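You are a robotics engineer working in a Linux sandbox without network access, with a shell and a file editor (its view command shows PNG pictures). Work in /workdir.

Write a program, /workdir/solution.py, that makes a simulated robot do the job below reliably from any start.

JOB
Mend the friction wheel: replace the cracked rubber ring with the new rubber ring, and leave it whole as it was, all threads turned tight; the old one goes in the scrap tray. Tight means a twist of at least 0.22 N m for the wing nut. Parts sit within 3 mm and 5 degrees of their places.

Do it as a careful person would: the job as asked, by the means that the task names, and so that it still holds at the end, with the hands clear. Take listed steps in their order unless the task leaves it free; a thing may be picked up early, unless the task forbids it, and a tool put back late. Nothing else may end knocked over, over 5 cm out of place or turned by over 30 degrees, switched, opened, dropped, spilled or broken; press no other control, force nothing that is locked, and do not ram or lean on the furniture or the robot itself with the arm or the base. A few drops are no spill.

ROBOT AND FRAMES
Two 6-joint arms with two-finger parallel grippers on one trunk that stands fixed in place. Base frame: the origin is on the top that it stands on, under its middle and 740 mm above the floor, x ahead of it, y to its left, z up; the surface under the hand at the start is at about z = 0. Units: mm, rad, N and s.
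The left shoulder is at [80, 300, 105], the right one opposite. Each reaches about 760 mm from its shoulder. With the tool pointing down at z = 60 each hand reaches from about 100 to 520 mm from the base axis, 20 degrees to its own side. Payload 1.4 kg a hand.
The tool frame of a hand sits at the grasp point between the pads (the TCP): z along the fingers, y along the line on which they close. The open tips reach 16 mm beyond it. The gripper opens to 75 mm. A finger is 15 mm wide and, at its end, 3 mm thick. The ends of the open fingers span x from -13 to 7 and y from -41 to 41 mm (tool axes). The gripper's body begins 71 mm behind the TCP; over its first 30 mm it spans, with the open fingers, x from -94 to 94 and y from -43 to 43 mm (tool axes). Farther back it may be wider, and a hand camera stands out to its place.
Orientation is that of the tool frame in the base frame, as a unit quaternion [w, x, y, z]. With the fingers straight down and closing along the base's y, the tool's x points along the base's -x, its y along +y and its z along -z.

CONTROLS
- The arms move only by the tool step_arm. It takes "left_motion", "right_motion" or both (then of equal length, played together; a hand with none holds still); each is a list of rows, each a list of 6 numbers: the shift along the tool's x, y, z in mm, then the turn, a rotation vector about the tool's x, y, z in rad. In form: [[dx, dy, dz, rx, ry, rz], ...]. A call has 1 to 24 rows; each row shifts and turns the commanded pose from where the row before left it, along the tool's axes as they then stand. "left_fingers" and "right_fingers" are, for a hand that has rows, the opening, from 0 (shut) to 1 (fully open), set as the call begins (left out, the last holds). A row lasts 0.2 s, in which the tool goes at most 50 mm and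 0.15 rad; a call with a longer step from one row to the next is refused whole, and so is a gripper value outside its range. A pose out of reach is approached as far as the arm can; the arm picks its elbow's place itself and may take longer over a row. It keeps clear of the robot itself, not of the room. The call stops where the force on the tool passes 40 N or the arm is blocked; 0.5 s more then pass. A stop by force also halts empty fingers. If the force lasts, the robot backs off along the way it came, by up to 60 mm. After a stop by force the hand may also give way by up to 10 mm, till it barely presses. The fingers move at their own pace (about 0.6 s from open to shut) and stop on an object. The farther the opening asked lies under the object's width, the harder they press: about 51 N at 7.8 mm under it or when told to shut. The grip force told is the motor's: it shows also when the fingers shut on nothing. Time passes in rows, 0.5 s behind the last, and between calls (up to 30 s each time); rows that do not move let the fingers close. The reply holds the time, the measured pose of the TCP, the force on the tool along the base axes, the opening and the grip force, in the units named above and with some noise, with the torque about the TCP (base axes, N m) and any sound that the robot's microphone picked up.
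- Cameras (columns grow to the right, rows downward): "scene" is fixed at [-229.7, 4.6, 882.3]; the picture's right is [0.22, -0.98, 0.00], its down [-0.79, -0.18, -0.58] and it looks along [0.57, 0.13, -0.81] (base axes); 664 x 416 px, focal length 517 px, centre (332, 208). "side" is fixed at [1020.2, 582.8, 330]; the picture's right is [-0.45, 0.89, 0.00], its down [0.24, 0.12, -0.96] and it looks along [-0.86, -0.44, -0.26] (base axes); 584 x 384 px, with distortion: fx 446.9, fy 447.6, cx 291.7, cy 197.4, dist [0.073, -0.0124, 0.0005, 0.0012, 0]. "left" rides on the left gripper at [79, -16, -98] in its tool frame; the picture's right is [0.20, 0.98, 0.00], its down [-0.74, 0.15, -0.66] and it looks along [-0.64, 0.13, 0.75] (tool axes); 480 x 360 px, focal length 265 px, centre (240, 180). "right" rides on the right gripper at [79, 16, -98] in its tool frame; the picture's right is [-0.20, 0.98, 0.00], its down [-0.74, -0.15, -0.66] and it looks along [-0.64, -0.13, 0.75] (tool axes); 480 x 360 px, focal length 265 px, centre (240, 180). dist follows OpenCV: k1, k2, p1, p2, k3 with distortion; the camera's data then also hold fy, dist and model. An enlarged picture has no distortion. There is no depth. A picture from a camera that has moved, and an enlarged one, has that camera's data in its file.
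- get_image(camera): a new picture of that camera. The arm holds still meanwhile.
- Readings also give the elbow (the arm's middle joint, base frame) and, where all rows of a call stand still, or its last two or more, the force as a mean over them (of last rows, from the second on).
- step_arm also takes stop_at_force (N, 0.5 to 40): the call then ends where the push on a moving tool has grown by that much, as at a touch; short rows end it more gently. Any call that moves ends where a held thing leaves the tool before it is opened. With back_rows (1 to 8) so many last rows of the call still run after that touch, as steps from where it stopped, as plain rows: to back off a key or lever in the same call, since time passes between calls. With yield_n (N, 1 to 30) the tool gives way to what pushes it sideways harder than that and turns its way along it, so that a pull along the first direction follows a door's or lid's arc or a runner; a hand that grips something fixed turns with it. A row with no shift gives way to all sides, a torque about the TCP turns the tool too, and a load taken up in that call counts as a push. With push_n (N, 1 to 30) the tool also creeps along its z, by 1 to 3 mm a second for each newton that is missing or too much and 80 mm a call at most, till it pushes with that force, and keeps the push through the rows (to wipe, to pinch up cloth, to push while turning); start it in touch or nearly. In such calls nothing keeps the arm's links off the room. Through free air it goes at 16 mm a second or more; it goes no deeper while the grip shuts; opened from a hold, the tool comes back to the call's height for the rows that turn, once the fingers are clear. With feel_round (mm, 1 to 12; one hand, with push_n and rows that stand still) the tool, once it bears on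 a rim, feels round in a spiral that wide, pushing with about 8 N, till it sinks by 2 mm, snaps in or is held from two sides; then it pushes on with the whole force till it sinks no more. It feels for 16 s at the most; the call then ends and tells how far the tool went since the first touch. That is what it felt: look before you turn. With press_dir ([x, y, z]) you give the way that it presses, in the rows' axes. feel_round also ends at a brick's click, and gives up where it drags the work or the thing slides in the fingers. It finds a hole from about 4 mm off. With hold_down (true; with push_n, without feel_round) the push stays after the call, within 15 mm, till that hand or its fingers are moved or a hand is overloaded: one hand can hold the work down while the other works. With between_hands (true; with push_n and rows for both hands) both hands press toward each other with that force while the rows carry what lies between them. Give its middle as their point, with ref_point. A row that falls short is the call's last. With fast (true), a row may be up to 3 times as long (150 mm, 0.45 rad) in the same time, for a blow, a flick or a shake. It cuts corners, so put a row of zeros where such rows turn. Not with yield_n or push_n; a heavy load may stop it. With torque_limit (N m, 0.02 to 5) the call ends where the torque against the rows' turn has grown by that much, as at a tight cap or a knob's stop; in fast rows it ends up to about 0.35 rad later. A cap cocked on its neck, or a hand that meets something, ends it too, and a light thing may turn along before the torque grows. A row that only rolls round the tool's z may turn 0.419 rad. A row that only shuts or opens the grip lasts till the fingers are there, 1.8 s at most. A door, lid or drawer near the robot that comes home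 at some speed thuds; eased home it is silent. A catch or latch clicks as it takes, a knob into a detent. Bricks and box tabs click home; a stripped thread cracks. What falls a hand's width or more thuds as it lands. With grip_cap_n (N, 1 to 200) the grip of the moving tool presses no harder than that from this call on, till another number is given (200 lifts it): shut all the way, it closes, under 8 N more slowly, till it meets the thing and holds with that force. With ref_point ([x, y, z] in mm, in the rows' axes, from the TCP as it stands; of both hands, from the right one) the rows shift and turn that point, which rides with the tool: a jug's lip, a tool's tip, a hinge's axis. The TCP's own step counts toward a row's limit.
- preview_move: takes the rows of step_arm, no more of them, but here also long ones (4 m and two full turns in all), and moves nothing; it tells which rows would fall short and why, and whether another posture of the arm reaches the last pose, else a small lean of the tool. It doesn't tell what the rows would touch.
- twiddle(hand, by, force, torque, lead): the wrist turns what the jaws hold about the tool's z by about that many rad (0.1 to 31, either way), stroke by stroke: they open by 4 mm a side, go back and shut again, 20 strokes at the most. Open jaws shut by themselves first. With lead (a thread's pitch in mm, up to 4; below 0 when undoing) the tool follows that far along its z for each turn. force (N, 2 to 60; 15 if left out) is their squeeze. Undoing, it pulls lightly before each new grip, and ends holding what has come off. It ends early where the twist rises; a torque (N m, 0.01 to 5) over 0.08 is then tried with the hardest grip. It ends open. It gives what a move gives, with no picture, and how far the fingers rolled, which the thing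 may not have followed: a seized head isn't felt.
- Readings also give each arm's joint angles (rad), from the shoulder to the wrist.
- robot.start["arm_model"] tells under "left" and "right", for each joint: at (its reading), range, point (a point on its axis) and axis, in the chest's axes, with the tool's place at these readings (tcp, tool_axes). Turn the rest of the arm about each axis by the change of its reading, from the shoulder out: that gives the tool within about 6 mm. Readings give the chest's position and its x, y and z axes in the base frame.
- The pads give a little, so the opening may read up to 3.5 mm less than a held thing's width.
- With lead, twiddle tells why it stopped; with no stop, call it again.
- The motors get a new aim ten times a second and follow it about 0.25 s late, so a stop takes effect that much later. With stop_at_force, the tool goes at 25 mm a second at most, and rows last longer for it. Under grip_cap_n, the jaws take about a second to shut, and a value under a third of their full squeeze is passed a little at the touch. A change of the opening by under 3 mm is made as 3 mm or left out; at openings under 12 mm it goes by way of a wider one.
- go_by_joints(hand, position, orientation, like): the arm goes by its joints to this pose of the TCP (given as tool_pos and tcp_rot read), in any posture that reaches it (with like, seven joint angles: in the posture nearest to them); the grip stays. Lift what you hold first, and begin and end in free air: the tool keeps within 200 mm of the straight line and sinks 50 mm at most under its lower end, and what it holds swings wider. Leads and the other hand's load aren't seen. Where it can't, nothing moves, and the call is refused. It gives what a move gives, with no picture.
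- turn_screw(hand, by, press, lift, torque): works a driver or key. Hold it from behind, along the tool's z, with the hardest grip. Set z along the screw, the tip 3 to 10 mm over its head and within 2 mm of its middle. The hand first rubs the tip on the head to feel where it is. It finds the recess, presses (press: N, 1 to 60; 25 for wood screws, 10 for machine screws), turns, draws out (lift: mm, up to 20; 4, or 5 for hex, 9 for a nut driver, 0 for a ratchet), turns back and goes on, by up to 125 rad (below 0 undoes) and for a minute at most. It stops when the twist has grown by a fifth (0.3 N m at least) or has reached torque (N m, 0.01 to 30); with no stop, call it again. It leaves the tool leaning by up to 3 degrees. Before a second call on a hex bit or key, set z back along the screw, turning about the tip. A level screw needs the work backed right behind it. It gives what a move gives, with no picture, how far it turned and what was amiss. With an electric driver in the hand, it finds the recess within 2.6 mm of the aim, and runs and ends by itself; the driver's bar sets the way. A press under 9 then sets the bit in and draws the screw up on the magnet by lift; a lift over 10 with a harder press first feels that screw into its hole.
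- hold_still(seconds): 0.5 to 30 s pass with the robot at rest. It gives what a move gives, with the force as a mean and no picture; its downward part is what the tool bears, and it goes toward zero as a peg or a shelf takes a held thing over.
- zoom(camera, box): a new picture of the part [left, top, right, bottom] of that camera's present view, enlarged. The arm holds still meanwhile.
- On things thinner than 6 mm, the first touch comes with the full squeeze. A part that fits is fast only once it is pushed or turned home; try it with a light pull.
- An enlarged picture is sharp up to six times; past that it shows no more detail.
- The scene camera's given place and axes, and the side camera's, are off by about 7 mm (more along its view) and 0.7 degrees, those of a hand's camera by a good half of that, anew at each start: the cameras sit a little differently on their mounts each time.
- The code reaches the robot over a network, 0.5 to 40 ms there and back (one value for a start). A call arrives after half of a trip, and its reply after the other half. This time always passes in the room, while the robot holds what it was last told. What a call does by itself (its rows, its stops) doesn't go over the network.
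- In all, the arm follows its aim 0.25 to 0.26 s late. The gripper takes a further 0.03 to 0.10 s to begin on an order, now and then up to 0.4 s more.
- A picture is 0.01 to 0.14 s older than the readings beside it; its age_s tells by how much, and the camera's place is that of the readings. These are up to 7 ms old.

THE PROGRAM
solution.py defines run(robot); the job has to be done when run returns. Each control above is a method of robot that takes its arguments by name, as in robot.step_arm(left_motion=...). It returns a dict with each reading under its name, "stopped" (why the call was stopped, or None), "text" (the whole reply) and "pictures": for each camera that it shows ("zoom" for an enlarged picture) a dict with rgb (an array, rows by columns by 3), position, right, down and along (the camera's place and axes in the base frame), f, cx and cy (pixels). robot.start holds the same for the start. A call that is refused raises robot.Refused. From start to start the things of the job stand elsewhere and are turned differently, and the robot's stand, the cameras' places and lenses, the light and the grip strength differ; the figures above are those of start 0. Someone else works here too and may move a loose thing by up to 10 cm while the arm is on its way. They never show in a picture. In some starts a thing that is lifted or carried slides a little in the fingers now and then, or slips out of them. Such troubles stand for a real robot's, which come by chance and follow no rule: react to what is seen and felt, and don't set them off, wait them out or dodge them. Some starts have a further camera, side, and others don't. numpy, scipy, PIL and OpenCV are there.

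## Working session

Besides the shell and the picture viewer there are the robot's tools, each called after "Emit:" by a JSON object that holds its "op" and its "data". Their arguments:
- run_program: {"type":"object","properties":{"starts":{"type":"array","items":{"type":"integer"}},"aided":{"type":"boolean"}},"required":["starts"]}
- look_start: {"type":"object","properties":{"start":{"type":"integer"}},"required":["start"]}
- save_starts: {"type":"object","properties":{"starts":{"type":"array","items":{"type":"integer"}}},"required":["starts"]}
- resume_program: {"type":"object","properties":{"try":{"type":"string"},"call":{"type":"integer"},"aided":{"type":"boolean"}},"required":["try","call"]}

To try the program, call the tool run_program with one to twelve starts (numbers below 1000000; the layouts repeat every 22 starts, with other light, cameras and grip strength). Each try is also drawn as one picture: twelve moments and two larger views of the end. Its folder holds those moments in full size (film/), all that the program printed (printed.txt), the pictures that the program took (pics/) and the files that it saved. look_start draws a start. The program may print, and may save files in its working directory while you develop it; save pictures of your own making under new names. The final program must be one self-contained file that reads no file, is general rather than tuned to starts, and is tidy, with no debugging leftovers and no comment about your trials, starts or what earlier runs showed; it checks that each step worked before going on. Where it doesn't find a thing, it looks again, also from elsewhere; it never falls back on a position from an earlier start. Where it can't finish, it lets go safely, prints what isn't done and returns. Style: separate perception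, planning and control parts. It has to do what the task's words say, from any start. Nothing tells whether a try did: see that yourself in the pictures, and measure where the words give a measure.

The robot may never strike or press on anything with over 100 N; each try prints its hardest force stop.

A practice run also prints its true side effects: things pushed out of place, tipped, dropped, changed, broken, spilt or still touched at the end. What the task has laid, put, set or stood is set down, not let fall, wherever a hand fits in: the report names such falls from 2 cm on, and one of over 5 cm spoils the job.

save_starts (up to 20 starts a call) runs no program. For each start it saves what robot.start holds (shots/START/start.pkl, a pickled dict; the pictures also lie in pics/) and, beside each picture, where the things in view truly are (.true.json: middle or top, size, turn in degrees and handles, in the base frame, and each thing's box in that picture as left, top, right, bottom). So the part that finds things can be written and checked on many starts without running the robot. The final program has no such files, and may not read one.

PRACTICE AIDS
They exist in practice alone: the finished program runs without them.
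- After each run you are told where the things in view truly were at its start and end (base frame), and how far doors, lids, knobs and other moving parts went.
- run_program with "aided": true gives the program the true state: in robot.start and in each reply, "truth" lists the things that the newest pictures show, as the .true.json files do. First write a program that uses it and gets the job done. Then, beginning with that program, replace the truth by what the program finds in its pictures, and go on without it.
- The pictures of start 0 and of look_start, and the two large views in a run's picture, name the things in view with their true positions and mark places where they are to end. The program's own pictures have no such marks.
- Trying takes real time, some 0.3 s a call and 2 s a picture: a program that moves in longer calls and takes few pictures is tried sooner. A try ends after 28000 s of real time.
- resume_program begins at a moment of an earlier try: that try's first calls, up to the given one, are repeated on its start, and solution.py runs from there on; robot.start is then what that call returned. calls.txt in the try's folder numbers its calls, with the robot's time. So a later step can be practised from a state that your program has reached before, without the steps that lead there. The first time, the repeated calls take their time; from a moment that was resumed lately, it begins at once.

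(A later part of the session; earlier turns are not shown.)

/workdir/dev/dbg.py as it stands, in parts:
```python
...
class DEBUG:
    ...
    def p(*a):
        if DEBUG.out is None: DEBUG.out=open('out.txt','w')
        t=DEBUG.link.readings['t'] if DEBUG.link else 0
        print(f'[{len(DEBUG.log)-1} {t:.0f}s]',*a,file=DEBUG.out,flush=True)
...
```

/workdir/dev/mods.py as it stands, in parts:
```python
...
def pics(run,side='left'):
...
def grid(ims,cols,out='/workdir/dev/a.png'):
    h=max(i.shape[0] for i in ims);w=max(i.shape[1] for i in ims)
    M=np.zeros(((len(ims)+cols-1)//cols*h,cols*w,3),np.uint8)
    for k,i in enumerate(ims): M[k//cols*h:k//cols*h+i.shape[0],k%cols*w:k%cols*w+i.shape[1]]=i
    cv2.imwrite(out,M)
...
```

Emit:
{"op": "run_program", "data": {"starts": [0,1,2,3,4,5,7,8,11,13,20,21], "aided": true}}

```text
start 0: the program ran to its end; ended at 406 s after 273 calls; force stops 0; side effects: none; picture: runs/026_start0/film.png
truly, at the start (base frame, mm): new rubber ring middle [258.0, -267.0, 8.0], turned 77.0 degrees; clamp plate middle [332.0, 92.0, 56.0], turned -135.0 degrees; wing nut middle [301.0, 60.0, 59.0], turned -135.0 degrees; wing nut middle [376.0, 80.0, 59.0], turned -135.0 degrees; wing nut middle [321.0, 135.0, 59.0], turned -135.0 degrees; cracked rubber ring middle [332.0, 92.0, 38.0], turned -135.0 degrees; scrap top [446.0, 331.0, 4.0], turned -147.0 degrees; scrap tray middle [446.0, 331.0, 15.0], turned -147.0 degrees; leaflet middle [606.0, -34.0, 133.0], turned -135.0 degrees
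truly, at the end (base frame, mm): new rubber ring middle [139.0, 100.0, 8.0], turned 136.0 degrees; clamp plate middle [332.0, 92.0, 56.0], turned -135.0 degrees; wing nut middle [301.0, 60.0, 59.0], turned -135.0 degrees; wing nut middle [376.0, 80.0, 59.0], turned -135.0 degrees; wing nut middle [239.0, -16.0, 7.0], turned -78.0 degrees; cracked rubber ring middle [332.0, 92.0, 38.0], turned -135.0 degrees; scrap top [446.0, 331.0, 4.0], turned -147.0 degrees; scrap tray middle [446.0, 331.0, 15.0], turned -147.0 degrees
Stopped, as the fingers don't get at nut 1. Not done: drop 0; drop 1; drop 2; drop 3; drop 4; drop 5; drop 6; drop 7; drop 8; drop 9.

start 1: the program ran to its end; ended at 418 s after 290 calls; force stops 0; side effects: none; picture: runs/026_start1/film.png
truly, at the start (base frame, mm): new rubber ring middle [145.0, 78.0, 8.0], turned -43.0 degrees; clamp plate middle [332.0, 233.0, 56.0], turned -135.0 degrees; wing nut middle [301.0, 202.0, 59.0], turned -135.0 degrees; wing nut middle [376.0, 222.0, 59.0], turned -135.0 degrees; wing nut middle [321.0, 277.0, 59.0], turned -135.0 degrees; cracked rubber ring middle [332.0, 233.0, 38.0], turned -135.0 degrees; scrap top [473.0, 499.0, 4.0], turned -155.0 degrees; leaflet middle [591.0, 147.0, 133.0], turned -149.0 degrees; scrap tray middle [473.0, 499.0, 15.0], turned -155.0 degrees
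truly, at the end (base frame, mm): new rubber ring middle [167.0, -6.0, 8.0], turned -45.0 degrees; clamp plate middle [332.0, 233.0, 56.0], turned -135.0 degrees; wing nut middle [301.0, 202.0, 59.0], turned -135.0 degrees; wing nut middle [376.0, 222.0, 59.0], turned -135.0 degrees; wing nut middle [276.0, 405.0, 6.0], turned 51.0 degrees; cracked rubber ring middle [332.0, 233.0, 38.0], turned -135.0 degrees; scrap top [473.0, 499.0, 4.0], turned -155.0 degrees; scrap tray middle [473.0, 499.0, 15.0], turned -155.0 degrees; leaflet middle [591.0, 147.0, 133.0], turned -149.0 degrees
Stopped, as the nut 1 slipped out of the fingers. Not done: drop 0; drop 1; drop 2; drop 3; drop 4; drop 5; drop 6; drop 7; drop 8; drop 9.

start 2: the program ran to its end; ended at 252 s after 133 calls; force stops 0; side effects: none; picture: runs/026_start2/film.png
truly, at the start (base frame, mm): new rubber ring middle [147.0, -128.0, 8.0], turned -113.0 degrees; clamp plate middle [297.0, 127.0, 56.0], turned -135.0 degrees; wing nut middle [265.0, 95.0, 59.0], turned -135.0 degrees; wing nut middle [340.0, 116.0, 59.0], turned -135.0 degrees; wing nut middle [285.0, 171.0, 59.0], turned -135.0 degrees; cracked rubber ring middle [297.0, 127.0, 38.0], turned -135.0 degrees; scrap top [492.0, 270.0, 4.0], turned -167.0 degrees; scrap tray middle [492.0, 270.0, 15.0], turned -167.0 degrees; leaflet middle [551.0, -69.0, 133.0], turned -135.0 degrees
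truly, at the end (base frame, mm): new rubber ring middle [147.0, -128.0, 8.0], turned -113.0 degrees; clamp plate middle [297.0, 127.0, 56.0], turned -135.0 degrees; wing nut middle [265.0, 95.0, 59.0], turned -135.0 degrees; wing nut middle [340.0, 116.0, 59.0], turned -135.0 degrees; wing nut middle [285.0, 171.0, 66.0], turned -43.0 degrees; cracked rubber ring middle [297.0, 127.0, 38.0], turned -135.0 degrees; scrap top [492.0, 270.0, 4.0], turned -167.0 degrees; scrap tray middle [492.0, 270.0, 15.0], turned -167.0 degrees; leaflet middle [551.0, -69.0, 133.0], turned -135.0 degrees
Stopped, as the fingers lost nut 1. Not done: drop 0; drop 1; drop 2; drop 3; drop 4; drop 5; drop 6; drop 7; drop 8; drop 9.

start 3: the program ran to its end; ended at 364 s after 240 calls; force stops 0; side effects: none; picture: runs/026_start3/film.png
truly, at the start (base frame, mm): new rubber ring middle [203.0, -145.0, 8.0], turned 104.0 degrees; clamp plate middle [368.0, 198.0, 56.0], turned -135.0 degrees; wing nut middle [336.0, 166.0, 59.0], turned -135.0 degrees; wing nut middle [411.0, 186.0, 59.0], turned -135.0 degrees; wing nut middle [356.0, 241.0, 59.0], turned -135.0 degrees; cracked rubber ring middle [368.0, 198.0, 38.0], turned -135.0 degrees; scrap top [589.0, 397.0, 4.0], turned -145.0 degrees; scrap tray middle [589.0, 397.0, 15.0], turned -145.0 degrees; leaflet middle [617.0, 36.0, 133.0], turned -133.0 degrees
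truly, at the end (base frame, mm): new rubber ring middle [207.0, 7.0, 8.0], turned 121.0 degrees; clamp plate middle [368.0, 198.0, 56.0], turned -135.0 degrees; wing nut middle [336.0, 166.0, 59.0], turned -135.0 degrees; wing nut middle [411.0, 186.0, 59.0], turned -135.0 degrees; wing nut middle [349.0, 277.0, 7.0], turned -158.0 degrees; cracked rubber ring middle [368.0, 198.0, 38.0], turned -135.0 degrees; scrap top [589.0, 397.0, 4.0], turned -145.0 degrees; scrap tray middle [589.0, 397.0, 15.0], turned -145.0 degrees
Stopped, as the left arm can't reach [362. 247.   3.]. Not done: drop 0; drop 1; drop 2; drop 3; drop 4; drop 5; drop 6; drop 7; drop 8; drop 9.

start 4: the program ran to its end; ended at 428 s after 314 calls; force stops 0; side effects: none; picture: runs/026_start4/film.png
truly, at the start (base frame, mm): new rubber ring middle [200.0, 57.0, 8.0], turned -154.0 degrees; clamp plate middle [438.0, 198.0, 56.0], turned -135.0 degrees; wing nut middle [407.0, 166.0, 59.0], turned -135.0 degrees; wing nut middle [482.0, 186.0, 59.0], turned -135.0 degrees; wing nut middle [427.0, 241.0, 59.0], turned -135.0 degrees; cracked rubber ring middle [438.0, 198.0, 38.0], turned -135.0 degrees; scrap top [661.0, 441.0, 4.0], turned -151.0 degrees; scrap tray middle [661.0, 441.0, 15.0], turned -151.0 degrees; leaflet middle [612.0, -21.0, 133.0], turned -144.0 degrees
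truly, at the end (base frame, mm): new rubber ring middle [200.0, 57.0, 8.0], turned -154.0 degrees; clamp plate middle [438.0, 198.0, 56.0], turned -135.0 degrees; wing nut middle [407.0, 166.0, 59.0], turned -135.0 degrees; wing nut middle [482.0, 186.0, 59.0], turned -135.0 degrees; wing nut middle [424.0, 295.0, 10.0], turned 140.0 degrees; cracked rubber ring middle [438.0, 198.0, 38.0], turned -135.0 degrees; scrap top [661.0, 441.0, 4.0], turned -151.0 degrees
Stopped, as the fingers don't get at nut 1. Not done: drop 0; drop 1; drop 2; drop 3; drop 4; drop 5; drop 6; drop 7; drop 8; drop 9.

start 5: the program ran to its end; ended at 528 s after 372 calls; force stops 0; side effects: none; picture: runs/026_start5/film.png
truly, at the start (base frame, mm): new rubber ring middle [198.0, 40.0, 8.0], turned -148.0 degrees; clamp plate middle [403.0, 233.0, 56.0], turned -135.0 degrees; wing nut middle [371.0, 202.0, 59.0], turned -135.0 degrees; wing nut middle [447.0, 222.0, 59.0], turned -135.0 degrees; wing nut middle [391.0, 277.0, 59.0], turned -135.0 degrees; cracked rubber ring middle [403.0, 233.0, 38.0], turned -135.0 degrees; scrap tray middle [561.0, 480.0, 15.0], turned -151.0 degrees; leaflet middle [694.0, 121.0, 133.0], turned -126.0 degrees
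truly, at the end (base frame, mm): new rubber ring middle [198.0, 40.0, 8.0], turned -148.0 degrees; clamp plate middle [403.0, 233.0, 56.0], turned -135.0 degrees; wing nut middle [371.0, 202.0, 59.0], turned -135.0 degrees; wing nut middle [447.0, 222.0, 59.0], turned -135.0 degrees; wing nut middle [380.0, 320.0, 10.0], turned 55.0 degrees; cracked rubber ring middle [403.0, 233.0, 38.0], turned -135.0 degrees; scrap top [561.0, 480.0, 4.0], turned -151.0 degrees; scrap tray middle [561.0, 480.0, 15.0], turned -151.0 degrees
Stopped, as the fingers don't get at nut 1. Not done: drop 2; drop 3; drop 4; drop 5; drop 6; drop 7; drop 8; drop 9.

start 7: the program ran to its end; ended at 526 s after 397 calls; force stops 0; side effects: none; picture: runs/026_start7/film.png
truly, at the start (base frame, mm): new rubber ring middle [205.0, -6.0, 8.0], turned -135.0 degrees; clamp plate middle [403.0, 163.0, 56.0], turned -135.0 degrees; wing nut middle [371.0, 131.0, 59.0], turned -135.0 degrees; wing nut middle [447.0, 151.0, 59.0], turned -135.0 degrees; wing nut middle [391.0, 206.0, 59.0], turned -135.0 degrees; cracked rubber ring middle [403.0, 163.0, 38.0], turned -135.0 degrees; scrap top [531.0, 432.0, 4.0], turned -110.0 degrees; scrap tray middle [531.0, 432.0, 15.0], turned -110.0 degrees; leaflet middle [625.0, -74.0, 133.0], turned -133.0 degrees
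truly, at the end (base frame, mm): new rubber ring middle [205.0, -6.0, 8.0], turned -135.0 degrees; clamp plate middle [403.0, 163.0, 56.0], turned -135.0 degrees; wing nut middle [371.0, 131.0, 59.0], turned -135.0 degrees; wing nut middle [447.0, 151.0, 59.0], turned -135.0 degrees; wing nut middle [381.0, 253.0, 10.0], turned 49.0 degrees; cracked rubber ring middle [403.0, 163.0, 38.0], turned -135.0 degrees; scrap top [531.0, 432.0, 4.0], turned -110.0 degrees; scrap tray middle [531.0, 432.0, 15.0], turned -110.0 degrees
Stopped, as the fingers don't get at nut 1. Not done: drop 1; drop 2; drop 3; drop 4; drop 5; drop 6; drop 7; drop 8; drop 9.

start 8: the program ran to its end; ended at 1083 s after 889 calls; force stops 1, the hardest at 40 N; side effects: none; picture: runs/026_start8/film.png
truly, at the start (base frame, mm): new rubber ring middle [261.0, 30.0, 8.0], turned -8.0 degrees; clamp plate middle [438.0, 198.0, 56.0], turned -135.0 degrees; wing nut middle [407.0, 166.0, 59.0], turned -135.0 degrees; wing nut middle [482.0, 186.0, 59.0], turned -135.0 degrees; wing nut middle [427.0, 241.0, 59.0], turned -135.0 degrees; cracked rubber ring middle [438.0, 198.0, 38.0], turned -135.0 degrees; scrap top [653.0, 319.0, 4.0], turned -118.0 degrees; scrap tray middle [653.0, 319.0, 15.0], turned -118.0 degrees; leaflet middle [606.0, -94.0, 133.0], turned -135.0 degrees
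truly, at the end (base frame, mm): new rubber ring middle [261.0, 30.0, 8.0], turned -8.0 degrees; clamp plate middle [438.0, 198.0, 56.0], turned -135.0 degrees; wing nut middle [407.0, 166.0, 59.0], turned -135.0 degrees; wing nut middle [482.0, 186.0, 59.0], turned -135.0 degrees; wing nut middle [402.0, 302.0, 10.0], turned 178.0 degrees; cracked rubber ring middle [438.0, 198.0, 38.0], turned -135.0 degrees; scrap top [653.0, 319.0, 4.0], turned -118.0 degrees; leaflet middle [606.0, -94.0, 133.0], turned -135.0 degrees

start 11: the program ran to its end; ended at 988 s after 782 calls; force stops 0; side effects: none; picture: runs/026_start11/film.png
truly, at the start (base frame, mm): new rubber ring middle [301.0, 294.0, 8.0], turned 139.0 degrees; clamp plate middle [332.0, 163.0, 56.0], turned -135.0 degrees; wing nut middle [301.0, 131.0, 59.0], turned -135.0 degrees; wing nut middle [376.0, 151.0, 59.0], turned -135.0 degrees; wing nut middle [321.0, 206.0, 59.0], turned -135.0 degrees; cracked rubber ring middle [332.0, 163.0, 38.0], turned -135.0 degrees; scrap top [572.0, 349.0, 4.0], turned -148.0 degrees; scrap tray middle [572.0, 349.0, 15.0], turned -148.0 degrees; leaflet middle [577.0, -24.0, 133.0], turned -141.0 degrees
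truly, at the end (base frame, mm): new rubber ring middle [298.0, 294.0, 8.0], turned 140.0 degrees; clamp plate middle [332.0, 163.0, 56.0], turned -135.0 degrees; wing nut middle [301.0, 131.0, 59.0], turned -135.0 degrees; wing nut middle [376.0, 151.0, 59.0], turned -135.0 degrees; wing nut middle [308.0, 248.0, 10.0], turned -14.0 degrees; cracked rubber ring middle [332.0, 163.0, 38.0], turned -135.0 degrees; scrap top [572.0, 349.0, 4.0], turned -148.0 degrees; scrap tray middle [572.0, 349.0, 15.0], turned -148.0 degrees
Stopped, as the fingers don't get at nut 1. Not done: drop 6; drop 7; drop 8; drop 9.

start 13: the program ran to its end; ended at 823 s after 626 calls; force stops 0; side effects: none; picture: runs/026_start13/film.png
truly, at the start (base frame, mm): new rubber ring middle [256.0, 250.0, 8.0], turned 76.0 degrees; clamp plate middle [368.0, 127.0, 56.0], turned -135.0 degrees; wing nut middle [336.0, 95.0, 59.0], turned -135.0 degrees; wing nut middle [411.0, 116.0, 59.0], turned -135.0 degrees; wing nut middle [356.0, 171.0, 59.0], turned -135.0 degrees; cracked rubber ring middle [368.0, 127.0, 38.0], turned -135.0 degrees; scrap top [514.0, 309.0, 4.0], turned -135.0 degrees; scrap tray middle [514.0, 309.0, 15.0], turned -135.0 degrees; leaflet middle [618.0, -14.0, 133.0], turned -116.0 degrees
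truly, at the end (base frame, mm): new rubber ring middle [256.0, 250.0, 8.0], turned 76.0 degrees; clamp plate middle [368.0, 127.0, 56.0], turned -135.0 degrees; wing nut middle [336.0, 95.0, 59.0], turned -135.0 degrees; wing nut middle [411.0, 116.0, 59.0], turned -135.0 degrees; wing nut middle [350.0, 215.0, 10.0], turned 105.0 degrees; cracked rubber ring middle [368.0, 127.0, 38.0], turned -135.0 degrees; scrap top [519.0, 303.0, 4.0], turned -132.0 degrees; scrap tray middle [519.0, 303.0, 15.0], turned -132.0 degrees
Stopped, as the fingers don't get at nut 1. Not done: drop 3; drop 4; drop 5; drop 6; drop 7; drop 8; drop 9.

start 20: the program ran to its end; ended at 396 s after 260 calls; force stops 0; side effects: none; picture: runs/026_start20/film.png
truly, at the start (base frame, mm): new rubber ring middle [252.0, -234.0, 8.0], turned 130.0 degrees; clamp plate middle [368.0, 127.0, 56.0], turned -135.0 degrees; wing nut middle [336.0, 95.0, 59.0], turned -135.0 degrees; wing nut middle [411.0, 116.0, 59.0], turned -135.0 degrees; wing nut middle [356.0, 171.0, 59.0], turned -135.0 degrees; cracked rubber ring middle [368.0, 127.0, 38.0], turned -135.0 degrees; scrap top [518.0, 392.0, 4.0], turned -162.0 degrees; scrap tray middle [518.0, 392.0, 15.0], turned -162.0 degrees; leaflet middle [599.0, -9.0, 133.0], turned -117.0 degrees
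truly, at the end (base frame, mm): new rubber ring middle [214.0, -7.0, 8.0], turned 170.0 degrees; clamp plate middle [368.0, 127.0, 56.0], turned -135.0 degrees; wing nut middle [336.0, 95.0, 59.0], turned -135.0 degrees; wing nut middle [411.0, 116.0, 59.0], turned -135.0 degrees; wing nut middle [370.0, 209.0, 10.0], turned -25.0 degrees; cracked rubber ring middle [368.0, 127.0, 38.0], turned -135.0 degrees; scrap top [518.0, 392.0, 4.0], turned -162.0 degrees; scrap tray middle [518.0, 392.0, 15.0], turned -162.0 degrees
Stopped, as the fingers don't get at nut 1. Not done: drop 0; drop 1; drop 2; drop 3; drop 4; drop 5; drop 6; drop 7; drop 8; drop 9.

start 21: the program ran to its end; ended at 932 s after 746 calls; force stops 0; side effects: none; picture: runs/026_start21/film.png
truly, at the start (base frame, mm): new rubber ring middle [558.0, -378.0, 8.0], turned 67.0 degrees; clamp plate middle [368.0, -127.0, 56.0], turned -45.0 degrees; wing nut middle [400.0, -159.0, 59.0], turned -45.0 degrees; wing nut middle [379.0, -84.0, 59.0], turned -45.0 degrees; wing nut middle [324.0, -139.0, 59.0], turned -45.0 degrees; cracked rubber ring middle [368.0, -127.0, 38.0], turned -45.0 degrees; scrap top [260.0, 81.0, 4.0], turned -35.0 degrees; scrap tray middle [260.0, 81.0, 15.0], turned -35.0 degrees; leaflet middle [625.0, 66.0, 133.0], turned -49.0 degrees
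truly, at the end (base frame, mm): new rubber ring middle [558.0, -378.0, 8.0], turned 67.0 degrees; clamp plate middle [368.0, -127.0, 56.0], turned -45.0 degrees; wing nut middle [400.0, -159.0, 59.0], turned -45.0 degrees; wing nut middle [95.0, -84.0, 10.0], turned 0.0 degrees; wing nut middle [324.0, -139.0, 59.0], turned -45.0 degrees; cracked rubber ring middle [368.0, -127.0, 38.0], turned -45.0 degrees; scrap top [246.0, 80.0, 4.0], turned -28.0 degrees; scrap tray middle [246.0, 80.0, 15.0], turned -28.0 degrees
Stopped, as the arm was held up: out of reach. Not done: drop 8; drop 9.
```

```bash
cd /workdir; grep -n "" runs/026_start2/out.txt | sed -n '18,200p' | cut -c1-170 | awk 'NR<8 || NR>24'
```

```text
18:[37 50s] wings 45.0 47.88720562928526 ([285, 171, 59], -135.0, 0)
19:[39 54s] wings 45.0 48.484271571628256 ([285, 171, 59], -135.0, 0)
20:[44 65s]   ~stroke 48.5  o 14.4 F [  0.3  -1.6 -11.4] T -0.03 p [-1.1  0.1 -0.5] h 110 ([285, 171, 59], 60.0, 0)
21:[45 70s]   ~regrip  o 30.4 F [ 0.4 -0.1  0.6] T 0.04 p [-1.6  1.2 -1.6] h -90 ([285, 171, 59], 60.0, 0)
22:[46 73s]   ~stroke 49.2  o 15.4 F [  1.3  -1.8 -10.3] T -0.02 p [-1.6 -0.7 -0.9] h 90 ([285, 171, 60], -121.0, 0)
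23:[47 78s]   ~regrip  o 30.4 F [ 1.6 -0.7  0.8] T -0.01 p [ 1.5 -0.   0.5] h -90 ([285, 171, 60], -122.0, 0)
24:[48 82s]   ~stroke 49.9  o 15.2 F [ -0.3  -2.2 -11.6] T -0.02 p [-2.1 -1.6  0.4] h 90 ([285, 171, 60], 57.0, 0)
42:[66 154s]   ~stroke 55.5  o 14.4 F [-0.5 -0.2 -8.1] T 0.01 p [-1.5 -0.7  1.5] h 89 ([285, 171, 66], -141.0, 0)
43:[67 159s]   ~regrip  o 30.4 F [ 1.2 -1.4 -0.1] T 0.04 p [ 2.2  1.1 -0.2] h -90 ([285, 171, 66], -141.0, 0)
44:[68 162s]   ~stroke 56.1  o 14.4 F [ 0.3  0.3 -1.1] T -0.04 p [-3.1 -0.6 10.5] h 90 ([284, 172, 77], 40.0, 0)
45:[69 163s] off at 56.7  o 14.4 F [-0.2  0.1 -0.9] T 0.03 p [285.3 172.5  98. ] h 90 ([286, 172, 92], 40.0, 1)
46:[70 163s] refit [ 2.2 -0.1 -0.2  0.  -0.1  0. ]
47:[79 175s] set down nut 1 gap -0.2  o 14.4 F [ 0.4 -1.6 10.6] T 0.0 p [163.7 121.3  16.5] h 0 ([163, 117, 10], -80.0, 0)
48:[83 180s] locate nut 1 [161.9 122.8   2.6] yaw 99 tilt 0.0 ([161, 119, 10], -80.0, 0)
49:[83 180s] ===== drop 0 (ck 10)
50:[86 183s] locate nut 1 [162.1 123.    2.9] yaw 99 tilt 0.0 ([161, 119, 10], -80.0, 0)
51:[88 185s] close [162.5 122.7   2.1] yaw 99 tilt 0.0 ([161, 119, 10], -80.0, 0)
52:[98 197s] DROP nut 1 r 47
53:[99 198s] SLIP nut 1 [284.6 174.6  84.8] yaw -36 tilt 0.4 ([285, 171, 66], -36.0, 0)
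54:[99 198s] MISSED the nut 1 slipped out of the fingers
55:[102 201s] wings 138.0 54.939766785142496 ([285, 171, 66], -36.0, 0)
56:[104 202s] wings 141.0 56.79320373788721 ([285, 171, 66], -36.0, 0)
57:[107 208s] TEXT ['stopped in row 17 (left hand): the held thing left the tool; the commanded pose is now the measured one'] 0.0
58:[107 208s]   ~stroke 56.5 STOP o 0.0 F [ 2.4  2.4 -1.1] T -0.06 p [ 5.9  9.3 -1.2] h 106 ([285, 171, 66], -40.0, 0)
59:[107 208s] MISSED the fingers lost nut 1
60:[111 215s] wings 141.0 56.52336557651404 ([285, 171, 66], -35.0, 0)
61:[113 217s] wings 144.0 57.346049270110086 ([285, 171, 66], -35.0, 0)
62:[116 224s] TEXT ['stopped in row 17 (left hand): the held thing left the tool; the commanded pose is now the measured one'] 0.0
63:[116 224s]   ~stroke 56.5 STOP o 0.0 F [ 0.1  0.4 -1.5] T -0.03 p [ 7.  12.2 -2.8] h 101 ([285, 171, 66], -37.0, 0)
64:[116 224s] MISSED the fingers lost nut 1
65:[120 230s] wings 141.0 56.454810346741056 ([285, 171, 66], -34.0, 0)
66:[122 232s] wings 144.0 56.75047034625587 ([285, 171, 66], -34.0, 0)
67:[126 239s] TEXT ['stopped in row 17 (left hand): the held thing left the tool; the commanded pose is now the measured one'] 0.0
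68:[126 239s]   ~stroke 56.5 STOP o 0.0 F [-1.1  2.8 -1.1] T -0.02 p [ 5.2  9.8 -3.6] h 104 ([285, 171, 66], -43.0, 0)
69:[126 239s] MISSED the fingers lost nut 1
70:[126 239s] FAILED the fingers lost nut 1
71:[133 252s] real 342.59759306907654
```

```bash
cd /workdir; cat > dev/t_x.py <<'EOF'
exec(open('/workdir/dev/mods.py').read())
run='026_start2'
L=pickle.load(open(f'/workdir/runs/{run}/log.pkl','rb'))
for i in range(96,112):
    c,a,r=L[i]
    print(i,c,{k:(len(v) if isinstance(v,list) else v) for k,v in a.items()},r.get('t'),r.get('left_opening'),r.get('left_finger_force'),r.get('left_wrist_torque'),r.get('left_tool_pos'),[ (t['centre'],t['yaw'],t['tilt']) for t in r.get('truth',[]) if t['name']=='wing nut' and t['centre'][1]>150])
print(L[107][2]['text'])
P=[p for p in pics(run) if p.index in(39,98,102,104,111,113)]
grid([p.rgb[...,::-1] for p in P],3)
EOF
python dev/t_x.py
```

```text
96 step_arm {'left_motion': 8} 195.4 14.8 49.4 [-0.02, -0.02, 0.01] [284.4, 174.1, 101.9] [([284.0, 172.0, 93.0], -36.0, 0)]
97 step_arm {'left_motion': 4, 'left_fingers': 0.3466666666666667} 196.9 25.8 0.1 [0.0, -0.03, -0.02] [284.9, 174.5, 101.8] [([285.0, 171.0, 66.0], -36.0, 0)]
98 get_image {'camera': 'left'} None None None None None [([285.0, 171.0, 66.0], -36.0, 0)]
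99 step_arm {'left_motion': 3, 'left_fingers': 0.0} 198.3 0.0 38.3 [0.0, -0.01, -0.01] [284.8, 174.3, 101.8] [([285.0, 171.0, 66.0], -36.0, 0)]
100 step_arm {'left_motion': 2, 'left_fingers': 0.4} 199.5 30.0 0.1 [0.0, -0.02, 0.0] [284.7, 174.1, 101.9] [([285.0, 171.0, 66.0], -36.0, 0)]
101 step_arm {'left_motion': 3} 200.7 30.0 0.0 [0.0, -0.02, -0.01] [288.1, 173.7, 105.8] [([285.0, 171.0, 66.0], -36.0, 0)]
102 zoom {'camera': 'left', 'box': 4} None None None None None [([285.0, 171.0, 66.0], -36.0, 0)]
103 step_arm {'left_motion': 2} 201.7 30.0 0.0 [0.01, 0.01, -0.03] [287.0, 172.4, 99.8] [([285.0, 171.0, 66.0], -36.0, 0)]
104 zoom {'camera': 'left', 'box': 4} None None None None None [([285.0, 171.0, 66.0], -36.0, 0)]
105 step_arm {'left_motion': 2} 202.8 30.0 0.0 [-0.01, -0.01, -0.02] [286.5, 172.6, 99.4] [([285.0, 171.0, 66.0], -36.0, 0)]
106 step_arm {'left_motion': 5} 204.3 30.0 0.2 [0.01, 0.02, -0.01] [286.6, 173.1, 72.8] [([285.0, 171.0, 66.0], -36.0, 0)]
107 step_arm {'left_motion': 19, 'fast': True, 'left_fingers': 0.0} 208.5 0.0 38.3 [0.05, -0.05, -0.06] [291.1, 181.7, 70.5] [([285.0, 171.0, 66.0], -40.0, 0)]
108 step_arm {'left_motion': 2, 'left_fingers': 0.4} 209.7 30.0 0.0 [0.01, -0.02, 0.02] [293.7, 183.8, 69.9] [([285.0, 171.0, 66.0], -35.0, 0)]
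109 step_arm {'left_motion': 3} 210.8 30.0 0.1 [0.04, -0.02, 0.02] [292.1, 184.3, 95.4] [([285.0, 171.0, 66.0], -35.0, 0)]
110 step_arm {'left_motion': 20} 215.4 30.0 0.0 [-0.01, 0.02, 0.02] [286.1, 171.4, 107.7] [([285.0, 171.0, 66.0], -35.0, 0)]
111 zoom {'camera': 'left', 'box': 4} None None None None None [([285.0, 171.0, 66.0], -35.0, 0)]
t: 208.5
left_tool_pos: [291.1, 181.7, 70.5]
left_tcp_rot: [0.014, -0.632, 0.775, 0.018]
left_contact_force: [2.4, 2.4, -1.1]
left_wrist_torque: [0.05, -0.05, -0.06]
left_opening: 0.0
left_finger_force: 38.3
left_joint angles: [0.332, -0.042, 0.0, 2.079, 1.121, 1.613, 1.7]
left_elbow: [69.1, 297.1, 369.1]
right_tool_pos: [259.5, -299.3, 259.5]
right_tcp_rot: [0.295, -0.001, 0.956, 0.0]
right_contact_force: [0.7, -1.0, 0.4]
right_wrist_torque: [0.01, 0.05, -0.03]
right_opening: 75.0
right_finger_force: 0.1
right_joint angles: [0.005, -0.496, 0.0, 1.691, 1.349, 1.574, 0.003]
right_elbow: [-45.0, -301.0, 337.1]
left joints allow a turn about the tool's z of: [4.014, -0.175]
chest position: [-0.0, 0.0, 105.0]
chest axes: [[1.0, 0.0, 0.0], [0.0, 1.0, 0.0], [0.0, 0.0, 1.0]]
stopped in row 17 (left hand): the held thing left the tool; the commanded pose is now the measured one
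```

View /workdir/dev/a.png

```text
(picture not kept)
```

```bash
cd /workdir; for d in runs/026_start*; do echo "== $d: drops $(grep -c DROP $d/out.txt) recovered $(grep -c RECOVERED $d/out.txt)"; grep -E "DROP|SLIP|MISSED|FAILED|CRASH" $d/out.txt | grep -v "slipped out"| sed -E 's/SLIP nut 1 \[[^]]*\] yaw -?[0-9]+ tilt [0-9.]+/ SLIP/' | cut -c1-100 | tr '\n' ';' | sed 's/DROP nut 1/\nDROP/g' | sed -E 's/\[[0-9]+ [0-9]+s\] *//g' | cut -c1-230; echo; done
```

```text
== runs/026_start0: drops 1 recovered 0

DROP r 42;SLIP ([304, 119, 55], -57.0, 119);MISSED the fingers don't get at nut 1;MISSED the fingers don't get at nut 1;MISSED the fingers don't get at nut 1;FAILED the fingers don't get at nut 1;

== runs/026_start1: drops 1 recovered 0

DROP r 80;SLIP ([301, 202, 59], -135.0, 0);SLIP ([237, 397, 7], -154.0, 99);SLIP ([263, 413, 6], -33.0, 119);SLIP ([276, 405, 6], 51.0, 119);

== runs/026_start11: drops 7 recovered 6

DROP r 54;SLIP ([342, 218, 59], 105.0, 0);
DROP r 79;SLIP ([376, 151, 59], -135.0, 0);
DROP r 53;SLIP ([343, 217, 59], 64.0, 0);
DROP r 45;SLIP ([341, 216, 55], 123.0, 99);
DROP r 88;SLIP ([321, 277, 10], 104.0, 180);
DROP r 55;SLIP ([376, 151, 59], -135.0, 0);
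DROP r 60;SLIP ([308, 248, 10], -14.0, 0);MISSED the fingers don't get at nut 1;MISSED the fingers don't get at nut 1;MISSED the fingers don't get at nut 1;FAILED the fingers don't get at nut 1;

== runs/026_start13: drops 4 recovered 3

DROP r 59;SLIP ([355, 185, 59], 68.0, 0);
DROP r 53;SLIP ([336, 95, 59], -135.0, 0);
DROP r 46;SLIP ([336, 95, 59], -135.0, 0);MISSED the fingers don't get at nut 1;MISSED the fingers don't get at nut 1;
DROP r 56;SLIP ([336, 95, 59], -135.0, 0);MISSED the fingers don't get at nut 1;MISSED the fingers don't get at nut 1;MISSED the fingers don't get at nut 1;FAILED the fingers don't get at nut 1;

== runs/026_start2: drops 1 recovered 0

DROP r 47;SLIP ([285, 171, 66], -36.0, 0);MISSED the fingers lost nut 1;MISSED the fingers lost nut 1;MISSED the fingers lost nut 1;FAILED the fingers lost nut 1;

== runs/026_start20: drops 1 recovered 0

DROP r 97;SLIP ([370, 209, 10], -25.0, 0);MISSED the fingers don't get at nut 1;MISSED the fingers don't get at nut 1;MISSED the fingers don't get at nut 1;FAILED the fingers don't get at nut 1;

== runs/026_start21: drops 9 recovered 8

DROP r 43;SLIP ([359, -85, 59], -37.0, 0);
DROP r 62;SLIP ([320, -86, 59], 68.0, 0);
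DROP r 66;SLIP ([324, -139, 59], -45.0, 0);
DROP r 46;SLIP ([327, -107, 59], 40.0, 0);SLIP ([208, -74, 7], 78.0, 99);
DROP r 56;SLIP ([336, -79, 59], -111.0, 0);
DROP r 104;SLIP ([324, -139, 59], -45.0, 0);
DROP r 42;SLIP ([356, -85, 59], -137.0, 0);
DROP r 100;SLIP ([324, -139, 59], -45.0, 0);
DROP r 66;SLIP ([324, -139, 59], -45.0, 0);MISSED the fingers didn't meet the nut 1;MISSED the fingers don't get at nut 1;MISSED the arm was held up: out of reach;FAILED the arm was held up: out of reach;

== runs/026_start3: drops 1 recovered 0

DROP r 47;SLIP ([411, 186, 59], -135.0, 0);MISSED the fingers don't get at nut 1;FAILED the left arm can't reach [362. 247.   3.];

== runs/026_start4: drops 1 recovered 0

DROP r 97;SLIP ([424, 295, 10], 140.0, 0);MISSED the fingers don't get at nut 1;MISSED the fingers don't get at nut 1;MISSED the fingers don't get at nut 1;FAILED the fingers don't get at nut 1;

== runs/026_start5: drops 3 recovered 2

DROP r 55;SLIP ([395, 289, 59], -156.0, 0);MISSED the fingers lost nut 1;
DROP r 104;SLIP ([386, 338, 10], 33.0, 0);
DROP r 86;SLIP ([380, 320, 10], 55.0, 0);MISSED the fingers don't get at nut 1;MISSED the fingers don't get at nut 1;MISSED the fingers don't get at nut 1;FAILED the fingers don't get at nut 1;

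== runs/026_start7: drops 2 recovered 1

DROP r 51;SLIP ([447, 151, 59], -135.0, 0);
DROP r 90;SLIP ([381, 253, 10], 49.0, 0);MISSED the fingers don't get at nut 1;MISSED the fingers don't get at nut 1;MISSED the fingers don't get at nut 1;FAILED the fingers don't get at nut 1;

== runs/026_start8: drops 10 recovered 10

DROP r 97;SLIP ([417, 293, 10], -171.0, 0);
DROP r 73;SLIP ([407, 166, 59], -135.0, 0);MISSED the fingers didn't meet the nut 1;MISSED the fingers didn't meet the nut 1;
DROP r 48;SLIP ([407, 166, 59], -135.0, 0);MISSED the fingers didn't meet the nut 1;
DROP r 111;SLIP ([411, 305, 10], 152.0, 0);
DROP r 47;SLIP ([482, 186, 59], -135.0, 0);
DROP r 96;SLIP ([423, 294, 10], -43.0, 0);
DROP r 65;SLIP ([482, 186, 59], -135.0, 0);
DROP r 99;SLIP ([405, 293, 10], -121.0, 0);
DROP r 45;SLIP ([405, 228, 55], 149.0, 99);
DROP r 110;SLIP ([402, 302, 10], 178.0, 0);
```

```bash
cd /workdir; for s in 4 7 20; do echo "== $s"; n=$(grep -n DROP runs/026_start$s/out.txt | tail -1 | cut -d: -f1); sed -n "$n,$((n+11))p" runs/026_start$s/out.txt | cut -c1-200; done; for s in 0 1; do echo "== $s"; n=$(grep -n DROP runs/026_start$s/out.txt | tail -1 | cut -d: -f1); sed -n "$n,$((n+36))p" runs/026_start$s/out.txt | sed -E 's/\(\[(301|376), [0-9]+, 59\], -135.0, 0\),? ?//g'| cut -c1-170; done
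```

```text
== 4
[94 181s] DROP nut 1 r 97
[95 182s] SLIP nut 1 [422.5 296.2  81.7] yaw -41 tilt 0.5 ([424, 295, 10], 140.0, 0)
[95 182s] MISSED the nut 1 slipped out of the fingers
[98 184s] search nut 1 0.50 0.79 [422.4 296.2   0. ] yaw 140 tilt 0.0 [([407, 166, 59], -135.0, 0), ([482, 186, 59], -135.0, 0), ([424, 295, 10], 140.0, 0)]
[124 210s] stray 0.96 [2.1 0.7] gap -inf  o 32.3 F [-2.2  5.1  8.5] T -0.09 p [426.6 301.5  17.3] h -39 ([424, 295, 10], 140.0, 0)
[136 225s] stray 0.83 [2.8 0. ] gap 35.6  o 32.3 F [1.4 0.6 6.6] T 0.04 p [424.7 297.6  51.6] h -39 ([424, 295, 10], 140.0, 0)
[144 237s] stray 0.80 [1.4 0.7] gap 45.3  o 48.2 F [0.8 0.5 5.7] T 0.03 p [423.9 296.2  61.3] h 51 ([424, 295, 10], 140.0, 0)
[166 260s] stray 0.81 [2.1 0.7] gap 13.7  o 32.0 F [-2.1  6.1 14.6] T -0.08 p [427.2 303.1  30.8] h -39 ([424, 295, 10], 140.0, 0)
[166 260s] MISSED the fingers don't get at nut 1
[170 264s] search nut 1 0.53 0.78 [422.3 297.6   0. ] yaw 140 tilt 0.0 [([407, 166, 59], -135.0, 0), ([482, 186, 59], -135.0, 0), ([424, 295, 10], 140.0, 0)]
[196 291s] stray 0.96 [ 2.8 -0.7] gap -inf  o 32.3 F [-2.4  6.4  9.8] T -0.14 p [427.2 301.5  17.1] h -39 ([424, 295, 10], 140.0, 0)
[205 304s] stray 0.79 [ 2.1 -0.7] gap 44.7  o 48.2 F [1.2 0.1 4.2] T 0.01 p [424.1 297.5  60.7] h 51 ([424, 295, 10], 140.0, 0)
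== 7
[233 333s] DROP nut 1 r 90
[234 335s] SLIP nut 1 [380.2 254.3  85.8] yaw 47 tilt 0.5 ([381, 253, 10], 49.0, 0)
[234 335s] MISSED the nut 1 slipped out of the fingers
[237 337s] search nut 1 0.57 0.80 [378.8 257.1   0. ] yaw 50 tilt 0.0 [([371, 131, 59], -135.0, 0), ([447, 151, 59], -135.0, 0), ([381, 253, 10], 49.0, 0)]
[248 352s] stray 0.84 [ 1.4 -0.7] gap 43.7  o 31.5 F [0.3 1.8 7.1] T 0.0 p [380.6 256.7  59.7] h 58 ([381, 253, 10], 49.0, 0)
[267 371s] stray 0.76 [ 2.1 -0.7] gap 19.0  o 31.2 F [-1.7  5.1 13.3] T -0.03 p [382.2 259.8  36.1] h 58 ([381, 253, 10], 49.0, 0)
[279 386s] stray 0.76 [ 2.1 -0.7] gap 44.6  o 47.7 F [ 2.1 -0.2  7. ] T 0.02 p [380.5 256.5  60.6] h -32 ([381, 253, 10], 49.0, 0)
[288 396s] stray 0.71 [2.1 0.7] gap 41.9  o 47.7 F [1.2 1.2 6.5] T -0.02 p [382.3 256.5  58.9] h -32 ([381, 253, 10], 49.0, 0)
[288 396s] MISSED the fingers don't get at nut 1
[292 400s] search nut 1 0.66 0.80 [379.4 258.4   0. ] yaw 50 tilt 0.0 [([371, 131, 59], -135.0, 0), ([447, 151, 59], -135.0, 0), ([381, 253, 10], 49.0, 0)]
[302 414s] stray 0.83 [ 1.4 -1.4] gap 43.2  o 31.6 F [0.8 0.9 5.5] T 0.03 p [380.7 256.3  59.2] h 58 ([381, 253, 10], 49.0, 0)
[322 433s] stray 0.74 [ 2.1 -2.1] gap 19.2  o 31.2 F [-1.8  5.3 14.6] T 0.03 p [383.1 260.   36.3] h 58 ([381, 253, 10], 49.0, 0)
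== 20
[136 233s] DROP nut 1 r 97
[137 234s] SLIP nut 1 [380.2 219.9  81.3] yaw -36 tilt 0.3 ([370, 209, 10], -25.0, 0)
[137 234s] MISSED the nut 1 slipped out of the fingers
[140 236s] search nut 1 0.37 0.80 [369.6 205.8   0. ] yaw 155 tilt 0.0 [([336, 95, 59], -135.0, 0), ([411, 116, 59], -135.0, 0), ([370, 209, 10], -25.0, 0)]
[148 249s] stray 0.00 [-0.  0.] gap 44.9  o 47.9 F [-1.2  1.9  5.9] T 0.04 p [369.7 205.9  60.9] h 82 ([370, 209, 10], -25.0, 0)
[158 263s] stray 0.80 [ 0.7 -1.4] gap 48.4  o 31.9 F [1.7 0.3 7.4] T 0.04 p [371.1 204.   64.4] h -8 ([370, 209, 10], -25.0, 0)
[167 273s] stray 0.83 [ 0.7 -1.4] gap 48.0  o 31.9 F [-0.9  0.   4.2] T 0.0 p [370.6 204.6  65.1] h -8 ([370, 209, 10], -25.0, 0)
[174 282s] stray 0.89 [ 1.4 -0.7] gap 48.1  o 32.0 F [-0.8  0.   4.2] T -0.01 p [371.3 205.2  64.7] h -8 ([370, 209, 10], -25.0, 0)
[174 282s] MISSED the fingers don't get at nut 1
[178 286s] search nut 1 0.46 0.80 [369.6 204.4   0. ] yaw 155 tilt 0.0 [([336, 95, 59], -135.0, 0), ([411, 116, 59], -135.0, 0), ([370, 209, 10], -25.0, 0)]
[188 301s] stray 0.00 [-0.  0.] gap 45.0  o 47.3 F [0.7 1.9 8.2] T 0.02 p [370.3 204.1  61. ] h 82 ([370, 209, 10], -25.0, 0)
[195 312s] stray 0.80 [0.7 0. ] gap 48.7  o 32.5 F [1.6 0.6 7.3] T 0.0 p [370.8 204.4  64.7] h -8 ([370, 209, 10], -25.0, 0)
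== 0
[129 232s] DROP nut 1 r 42
[130 233s] SLIP nut 1 [311.9 118.4  84.1] yaw -61 tilt 0.1 ([304, 119, 55], -57.0, 119)
[130 233s] MISSED the nut 1 slipped out of the fingers
[133 236s] wings 135.0 None ([304, 119, 55], -57.0, 119)
[135 237s] wings 144.0 None ([304, 119, 55], -57.0, 119)
[139 239s] search nut 1 0.97 0.86 [304.5 111.7  59.5] yaw -55 tilt 119.0 [([304, 119, 55], -57.0, 119)]
[157 260s] stray 0.86 [ 2.8 -1.1] gap 17.4  o 47.9 F [-1.3  1.1  8. ] T -0.03 p [296.1 102.5  81.9] h -105 ([304, 119, 55], -57.0, 119)
[182 282s] stray 0.82 [2.1 0.3] gap -1.3  o 47.5 F [-4.7  2.  12.1] T -0.02 p [294.3 107.2  64.2] h -106 ([304, 119, 55], -57.0, 119)
[185 286s] stray up  o 34.6 F [-0.8  1.9 -1.4] T -0.07 p [302.5 100.2  83.7] h -106 ([312, 115, 74], -56.0, 119)
[192 293s] set down nut 1 gap 4.7  o 34.6 F [ 0.2 -0.8  4.7] T 0.0 p [222.4 -30.9  22. ] h -103 ([233, -15, 8], -78.0, 137)
[196 301s] locate nut 1 None ([239, -16, 7], -78.0, 99)
[199 306s] locate nut 1 None ([239, -16, 7], -78.0, 99)
[203 311s] search nut 1 0.99 0.85 [245.  -29.    8.2] yaw -75 tilt 99.0 [([239, -16, 7], -78.0, 99)]
[222 334s] stray 0.91 [0.5 1.2] gap 7.8  o 47.5 F [-1.4  0.7  4.3] T -0.06 p [228.3 -33.2  23.9] h -102 ([239, -16, 7], -78.0, 99)
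[222 334s] MISSED the fingers don't get at nut 1
[226 340s] search nut 1 0.96 0.85 [246.6 -30.6   8.2] yaw -80 tilt 99.0 [([239, -16, 7], -78.0, 99)]
[244 362s] stray 0.91 [-2.3  1.2] gap 8.5  o 47.5 F [-2.1  1.5  5.1] T -0.04 p [226.  -32.4  24.5] h -107 ([239, -16, 7], -78.0, 99)
[244 362s] MISSED the fingers don't get at nut 1
[248 368s] search nut 1 0.99 0.85 [246.8 -30.2   8.2] yaw -80 tilt 99.0 [([239, -16, 7], -78.0, 99)]
[265 389s] stray 0.91 [-1.6 -0.4] gap 8.7  o 47.5 F [-1.6  0.3  3.2] T -0.05 p [227.2 -33.9  24.7] h -107 ([239, -16, 7], -78.0, 99)
[265 389s] MISSED the fingers don't get at nut 1
[265 389s] FAILED the fingers don't get at nut 1
[273 406s] real 569.7631289958954
== 1
[94 176s] DROP nut 1 r 80
[95 177s] SLIP nut 1 [298.7 165.3  85.2] yaw 9 tilt 0.1 
[95 177s] MISSED the nut 1 slipped out of the fingers
[98 179s] search nut 1 0.76 0.82 [324.9 136.4  11. ] yaw -10 tilt 119.0 [([323, 125, 6], 167.0, 119)]
[120 204s] stray 0.94 [ 2.6 -0.4] gap 8.9  o 47.6 F [ 3.5 -2.   9.5] T -0.19 p [332.8 118.6  24.9] h 114 ([323, 126, 7], 168.0, 99)
[145 232s] stray 0.86 [4.2 0.5] gap 3.6  o 47.6 F [ 0.1 -1.1  8.2] T 0.01 p [326.7 123.6  19.6] h -67 ([323, 126, 7], 168.0, 99)
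[148 236s] stray up  o 34.3 F [ 0.  -0.6 -0.5] T 0.01 p [325.8 124.2  87. ] h -67 ([324, 125, 75], 167.0, 98)
[159 252s] set down nut 1 gap 0.4  o 34.3 F [-1.5  0.5 10. ] T -0.02 p [255.3 377.7  16.2] h 101 ([258, 372, 8], 30.0, 99)
[164 259s] search nut 1 1.00 0.82 [261.5 364.5   8.2] yaw -150 tilt 99.0 [([259, 372, 7], 30.0, 99)]
[184 282s] stray 0.92 [ 2.4 -3.1] gap 2.1  o 47.6 F [-1.7  4.5  8.9] T -0.13 p [255.4 377.5  18.2] h 99 ([259, 372, 7], 30.0, 99)
[187 286s] stray up  o 34.3 F [ 0.7  0.5 -0.5] T 0.03 p [255.1 375.3  91. ] h 99 ([258, 371, 79], 30.0, 99)
[190 296s] TEXT ['stopped in row 11 (left hand): the held thing left the tool; the commanded pose is now the measured one'] 0.0
[190 296s] SLIP nut 1 [255.3 377.7  22.5] yaw 29 tilt 17.6 ([237, 397, 7], -154.0, 99)
[190 296s] MISSED the nut 1 slipped out of the fingers
[194 301s] search nut 1 1.04 0.88 [240.8 389.1   8.2] yaw -150 tilt 99.0 [([237, 397, 7], -154.0, 99)]
[214 323s] stray 0.91 [ 0.6 -0.2] gap 0.9  o 48.0 F [ 0.4 -1.8 11.3] T 0.04 p [233.6 402.8  16.9] h -91 ([237, 397, 7], -154.0, 99)
[217 328s] stray up  o 34.7 F [-0.7  0.1 -0.6] T 0.02 p [232.6 403.4  87.5] h -91 ([237, 397, 78], -150.0, 97)
[227 337s] set down nut 1 gap 1.6  o 34.7 F [ 0.3 -1.8 12.4] T -0.08 p [232.8 415.   17.3] h -79 ([238, 409, 7], -135.0, 98)
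[232 343s] search nut 1 1.04 0.88 [242.5 401.3   8.2] yaw -135 tilt 99.0 [([238, 408, 7], -135.0, 99)]
[251 365s] stray 0.90 [ 2.8 -2.8] gap 2.2  o 47.6 F [-4.   1.9  8.6] T -0.12 p [232.8 411.6  18.2] h 103 ([238, 408, 7], -135.0, 99)
[254 369s] stray up  o 34.3 F [ 0.6 -0.4 -0.6] T 0.04 p [232.7 409.6  92. ] h 103 ([237, 407, 80], -134.0, 98)
[256 374s] TEXT ['stopped in row 16 (left hand): the held thing left the tool; the commanded pose is now the measured one'] 0.0
[256 374s] SLIP nut 1 [239.1 405.3  86.3] yaw 132 tilt 56.8 ([263, 413, 6], -33.0, 119)
[256 374s] MISSED the nut 1 slipped out of the fingers
[259 375s] search nut 1 0.65 0.82 [254.9 405.6  11. ] yaw 145 tilt 119.0 [([263, 413, 6], -33.0, 119)]
[278 395s] stray 0.81 [1.8 1.4] gap 2.1  o 48.0 F [0.  0.2 7.2] T -0.01 p [264.9 418.5  18.1] h 25 ([263, 413, 6], -33.0, 119)
[281 399s] stray up  o 34.7 F [-0.7  0.4 -0.7] T 0.01 p [264.1 418.5  89. ] h 25 ([262, 414, 78], -33.0, 110)
[283 404s] TEXT ['stopped in row 17 (left hand): the held thing left the tool; the commanded pose is now the measured one'] 0.0
[283 404s] SLIP nut 1 [265.5 419.2  42.3] yaw -135 tilt 119.5 ([276, 405, 6], 51.0, 119)
[283 404s] MISSED the nut 1 slipped out of the fingers
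[283 404s] FAILED the nut 1 slipped out of the fingers
[290 418s] real 551.9376971721649
```

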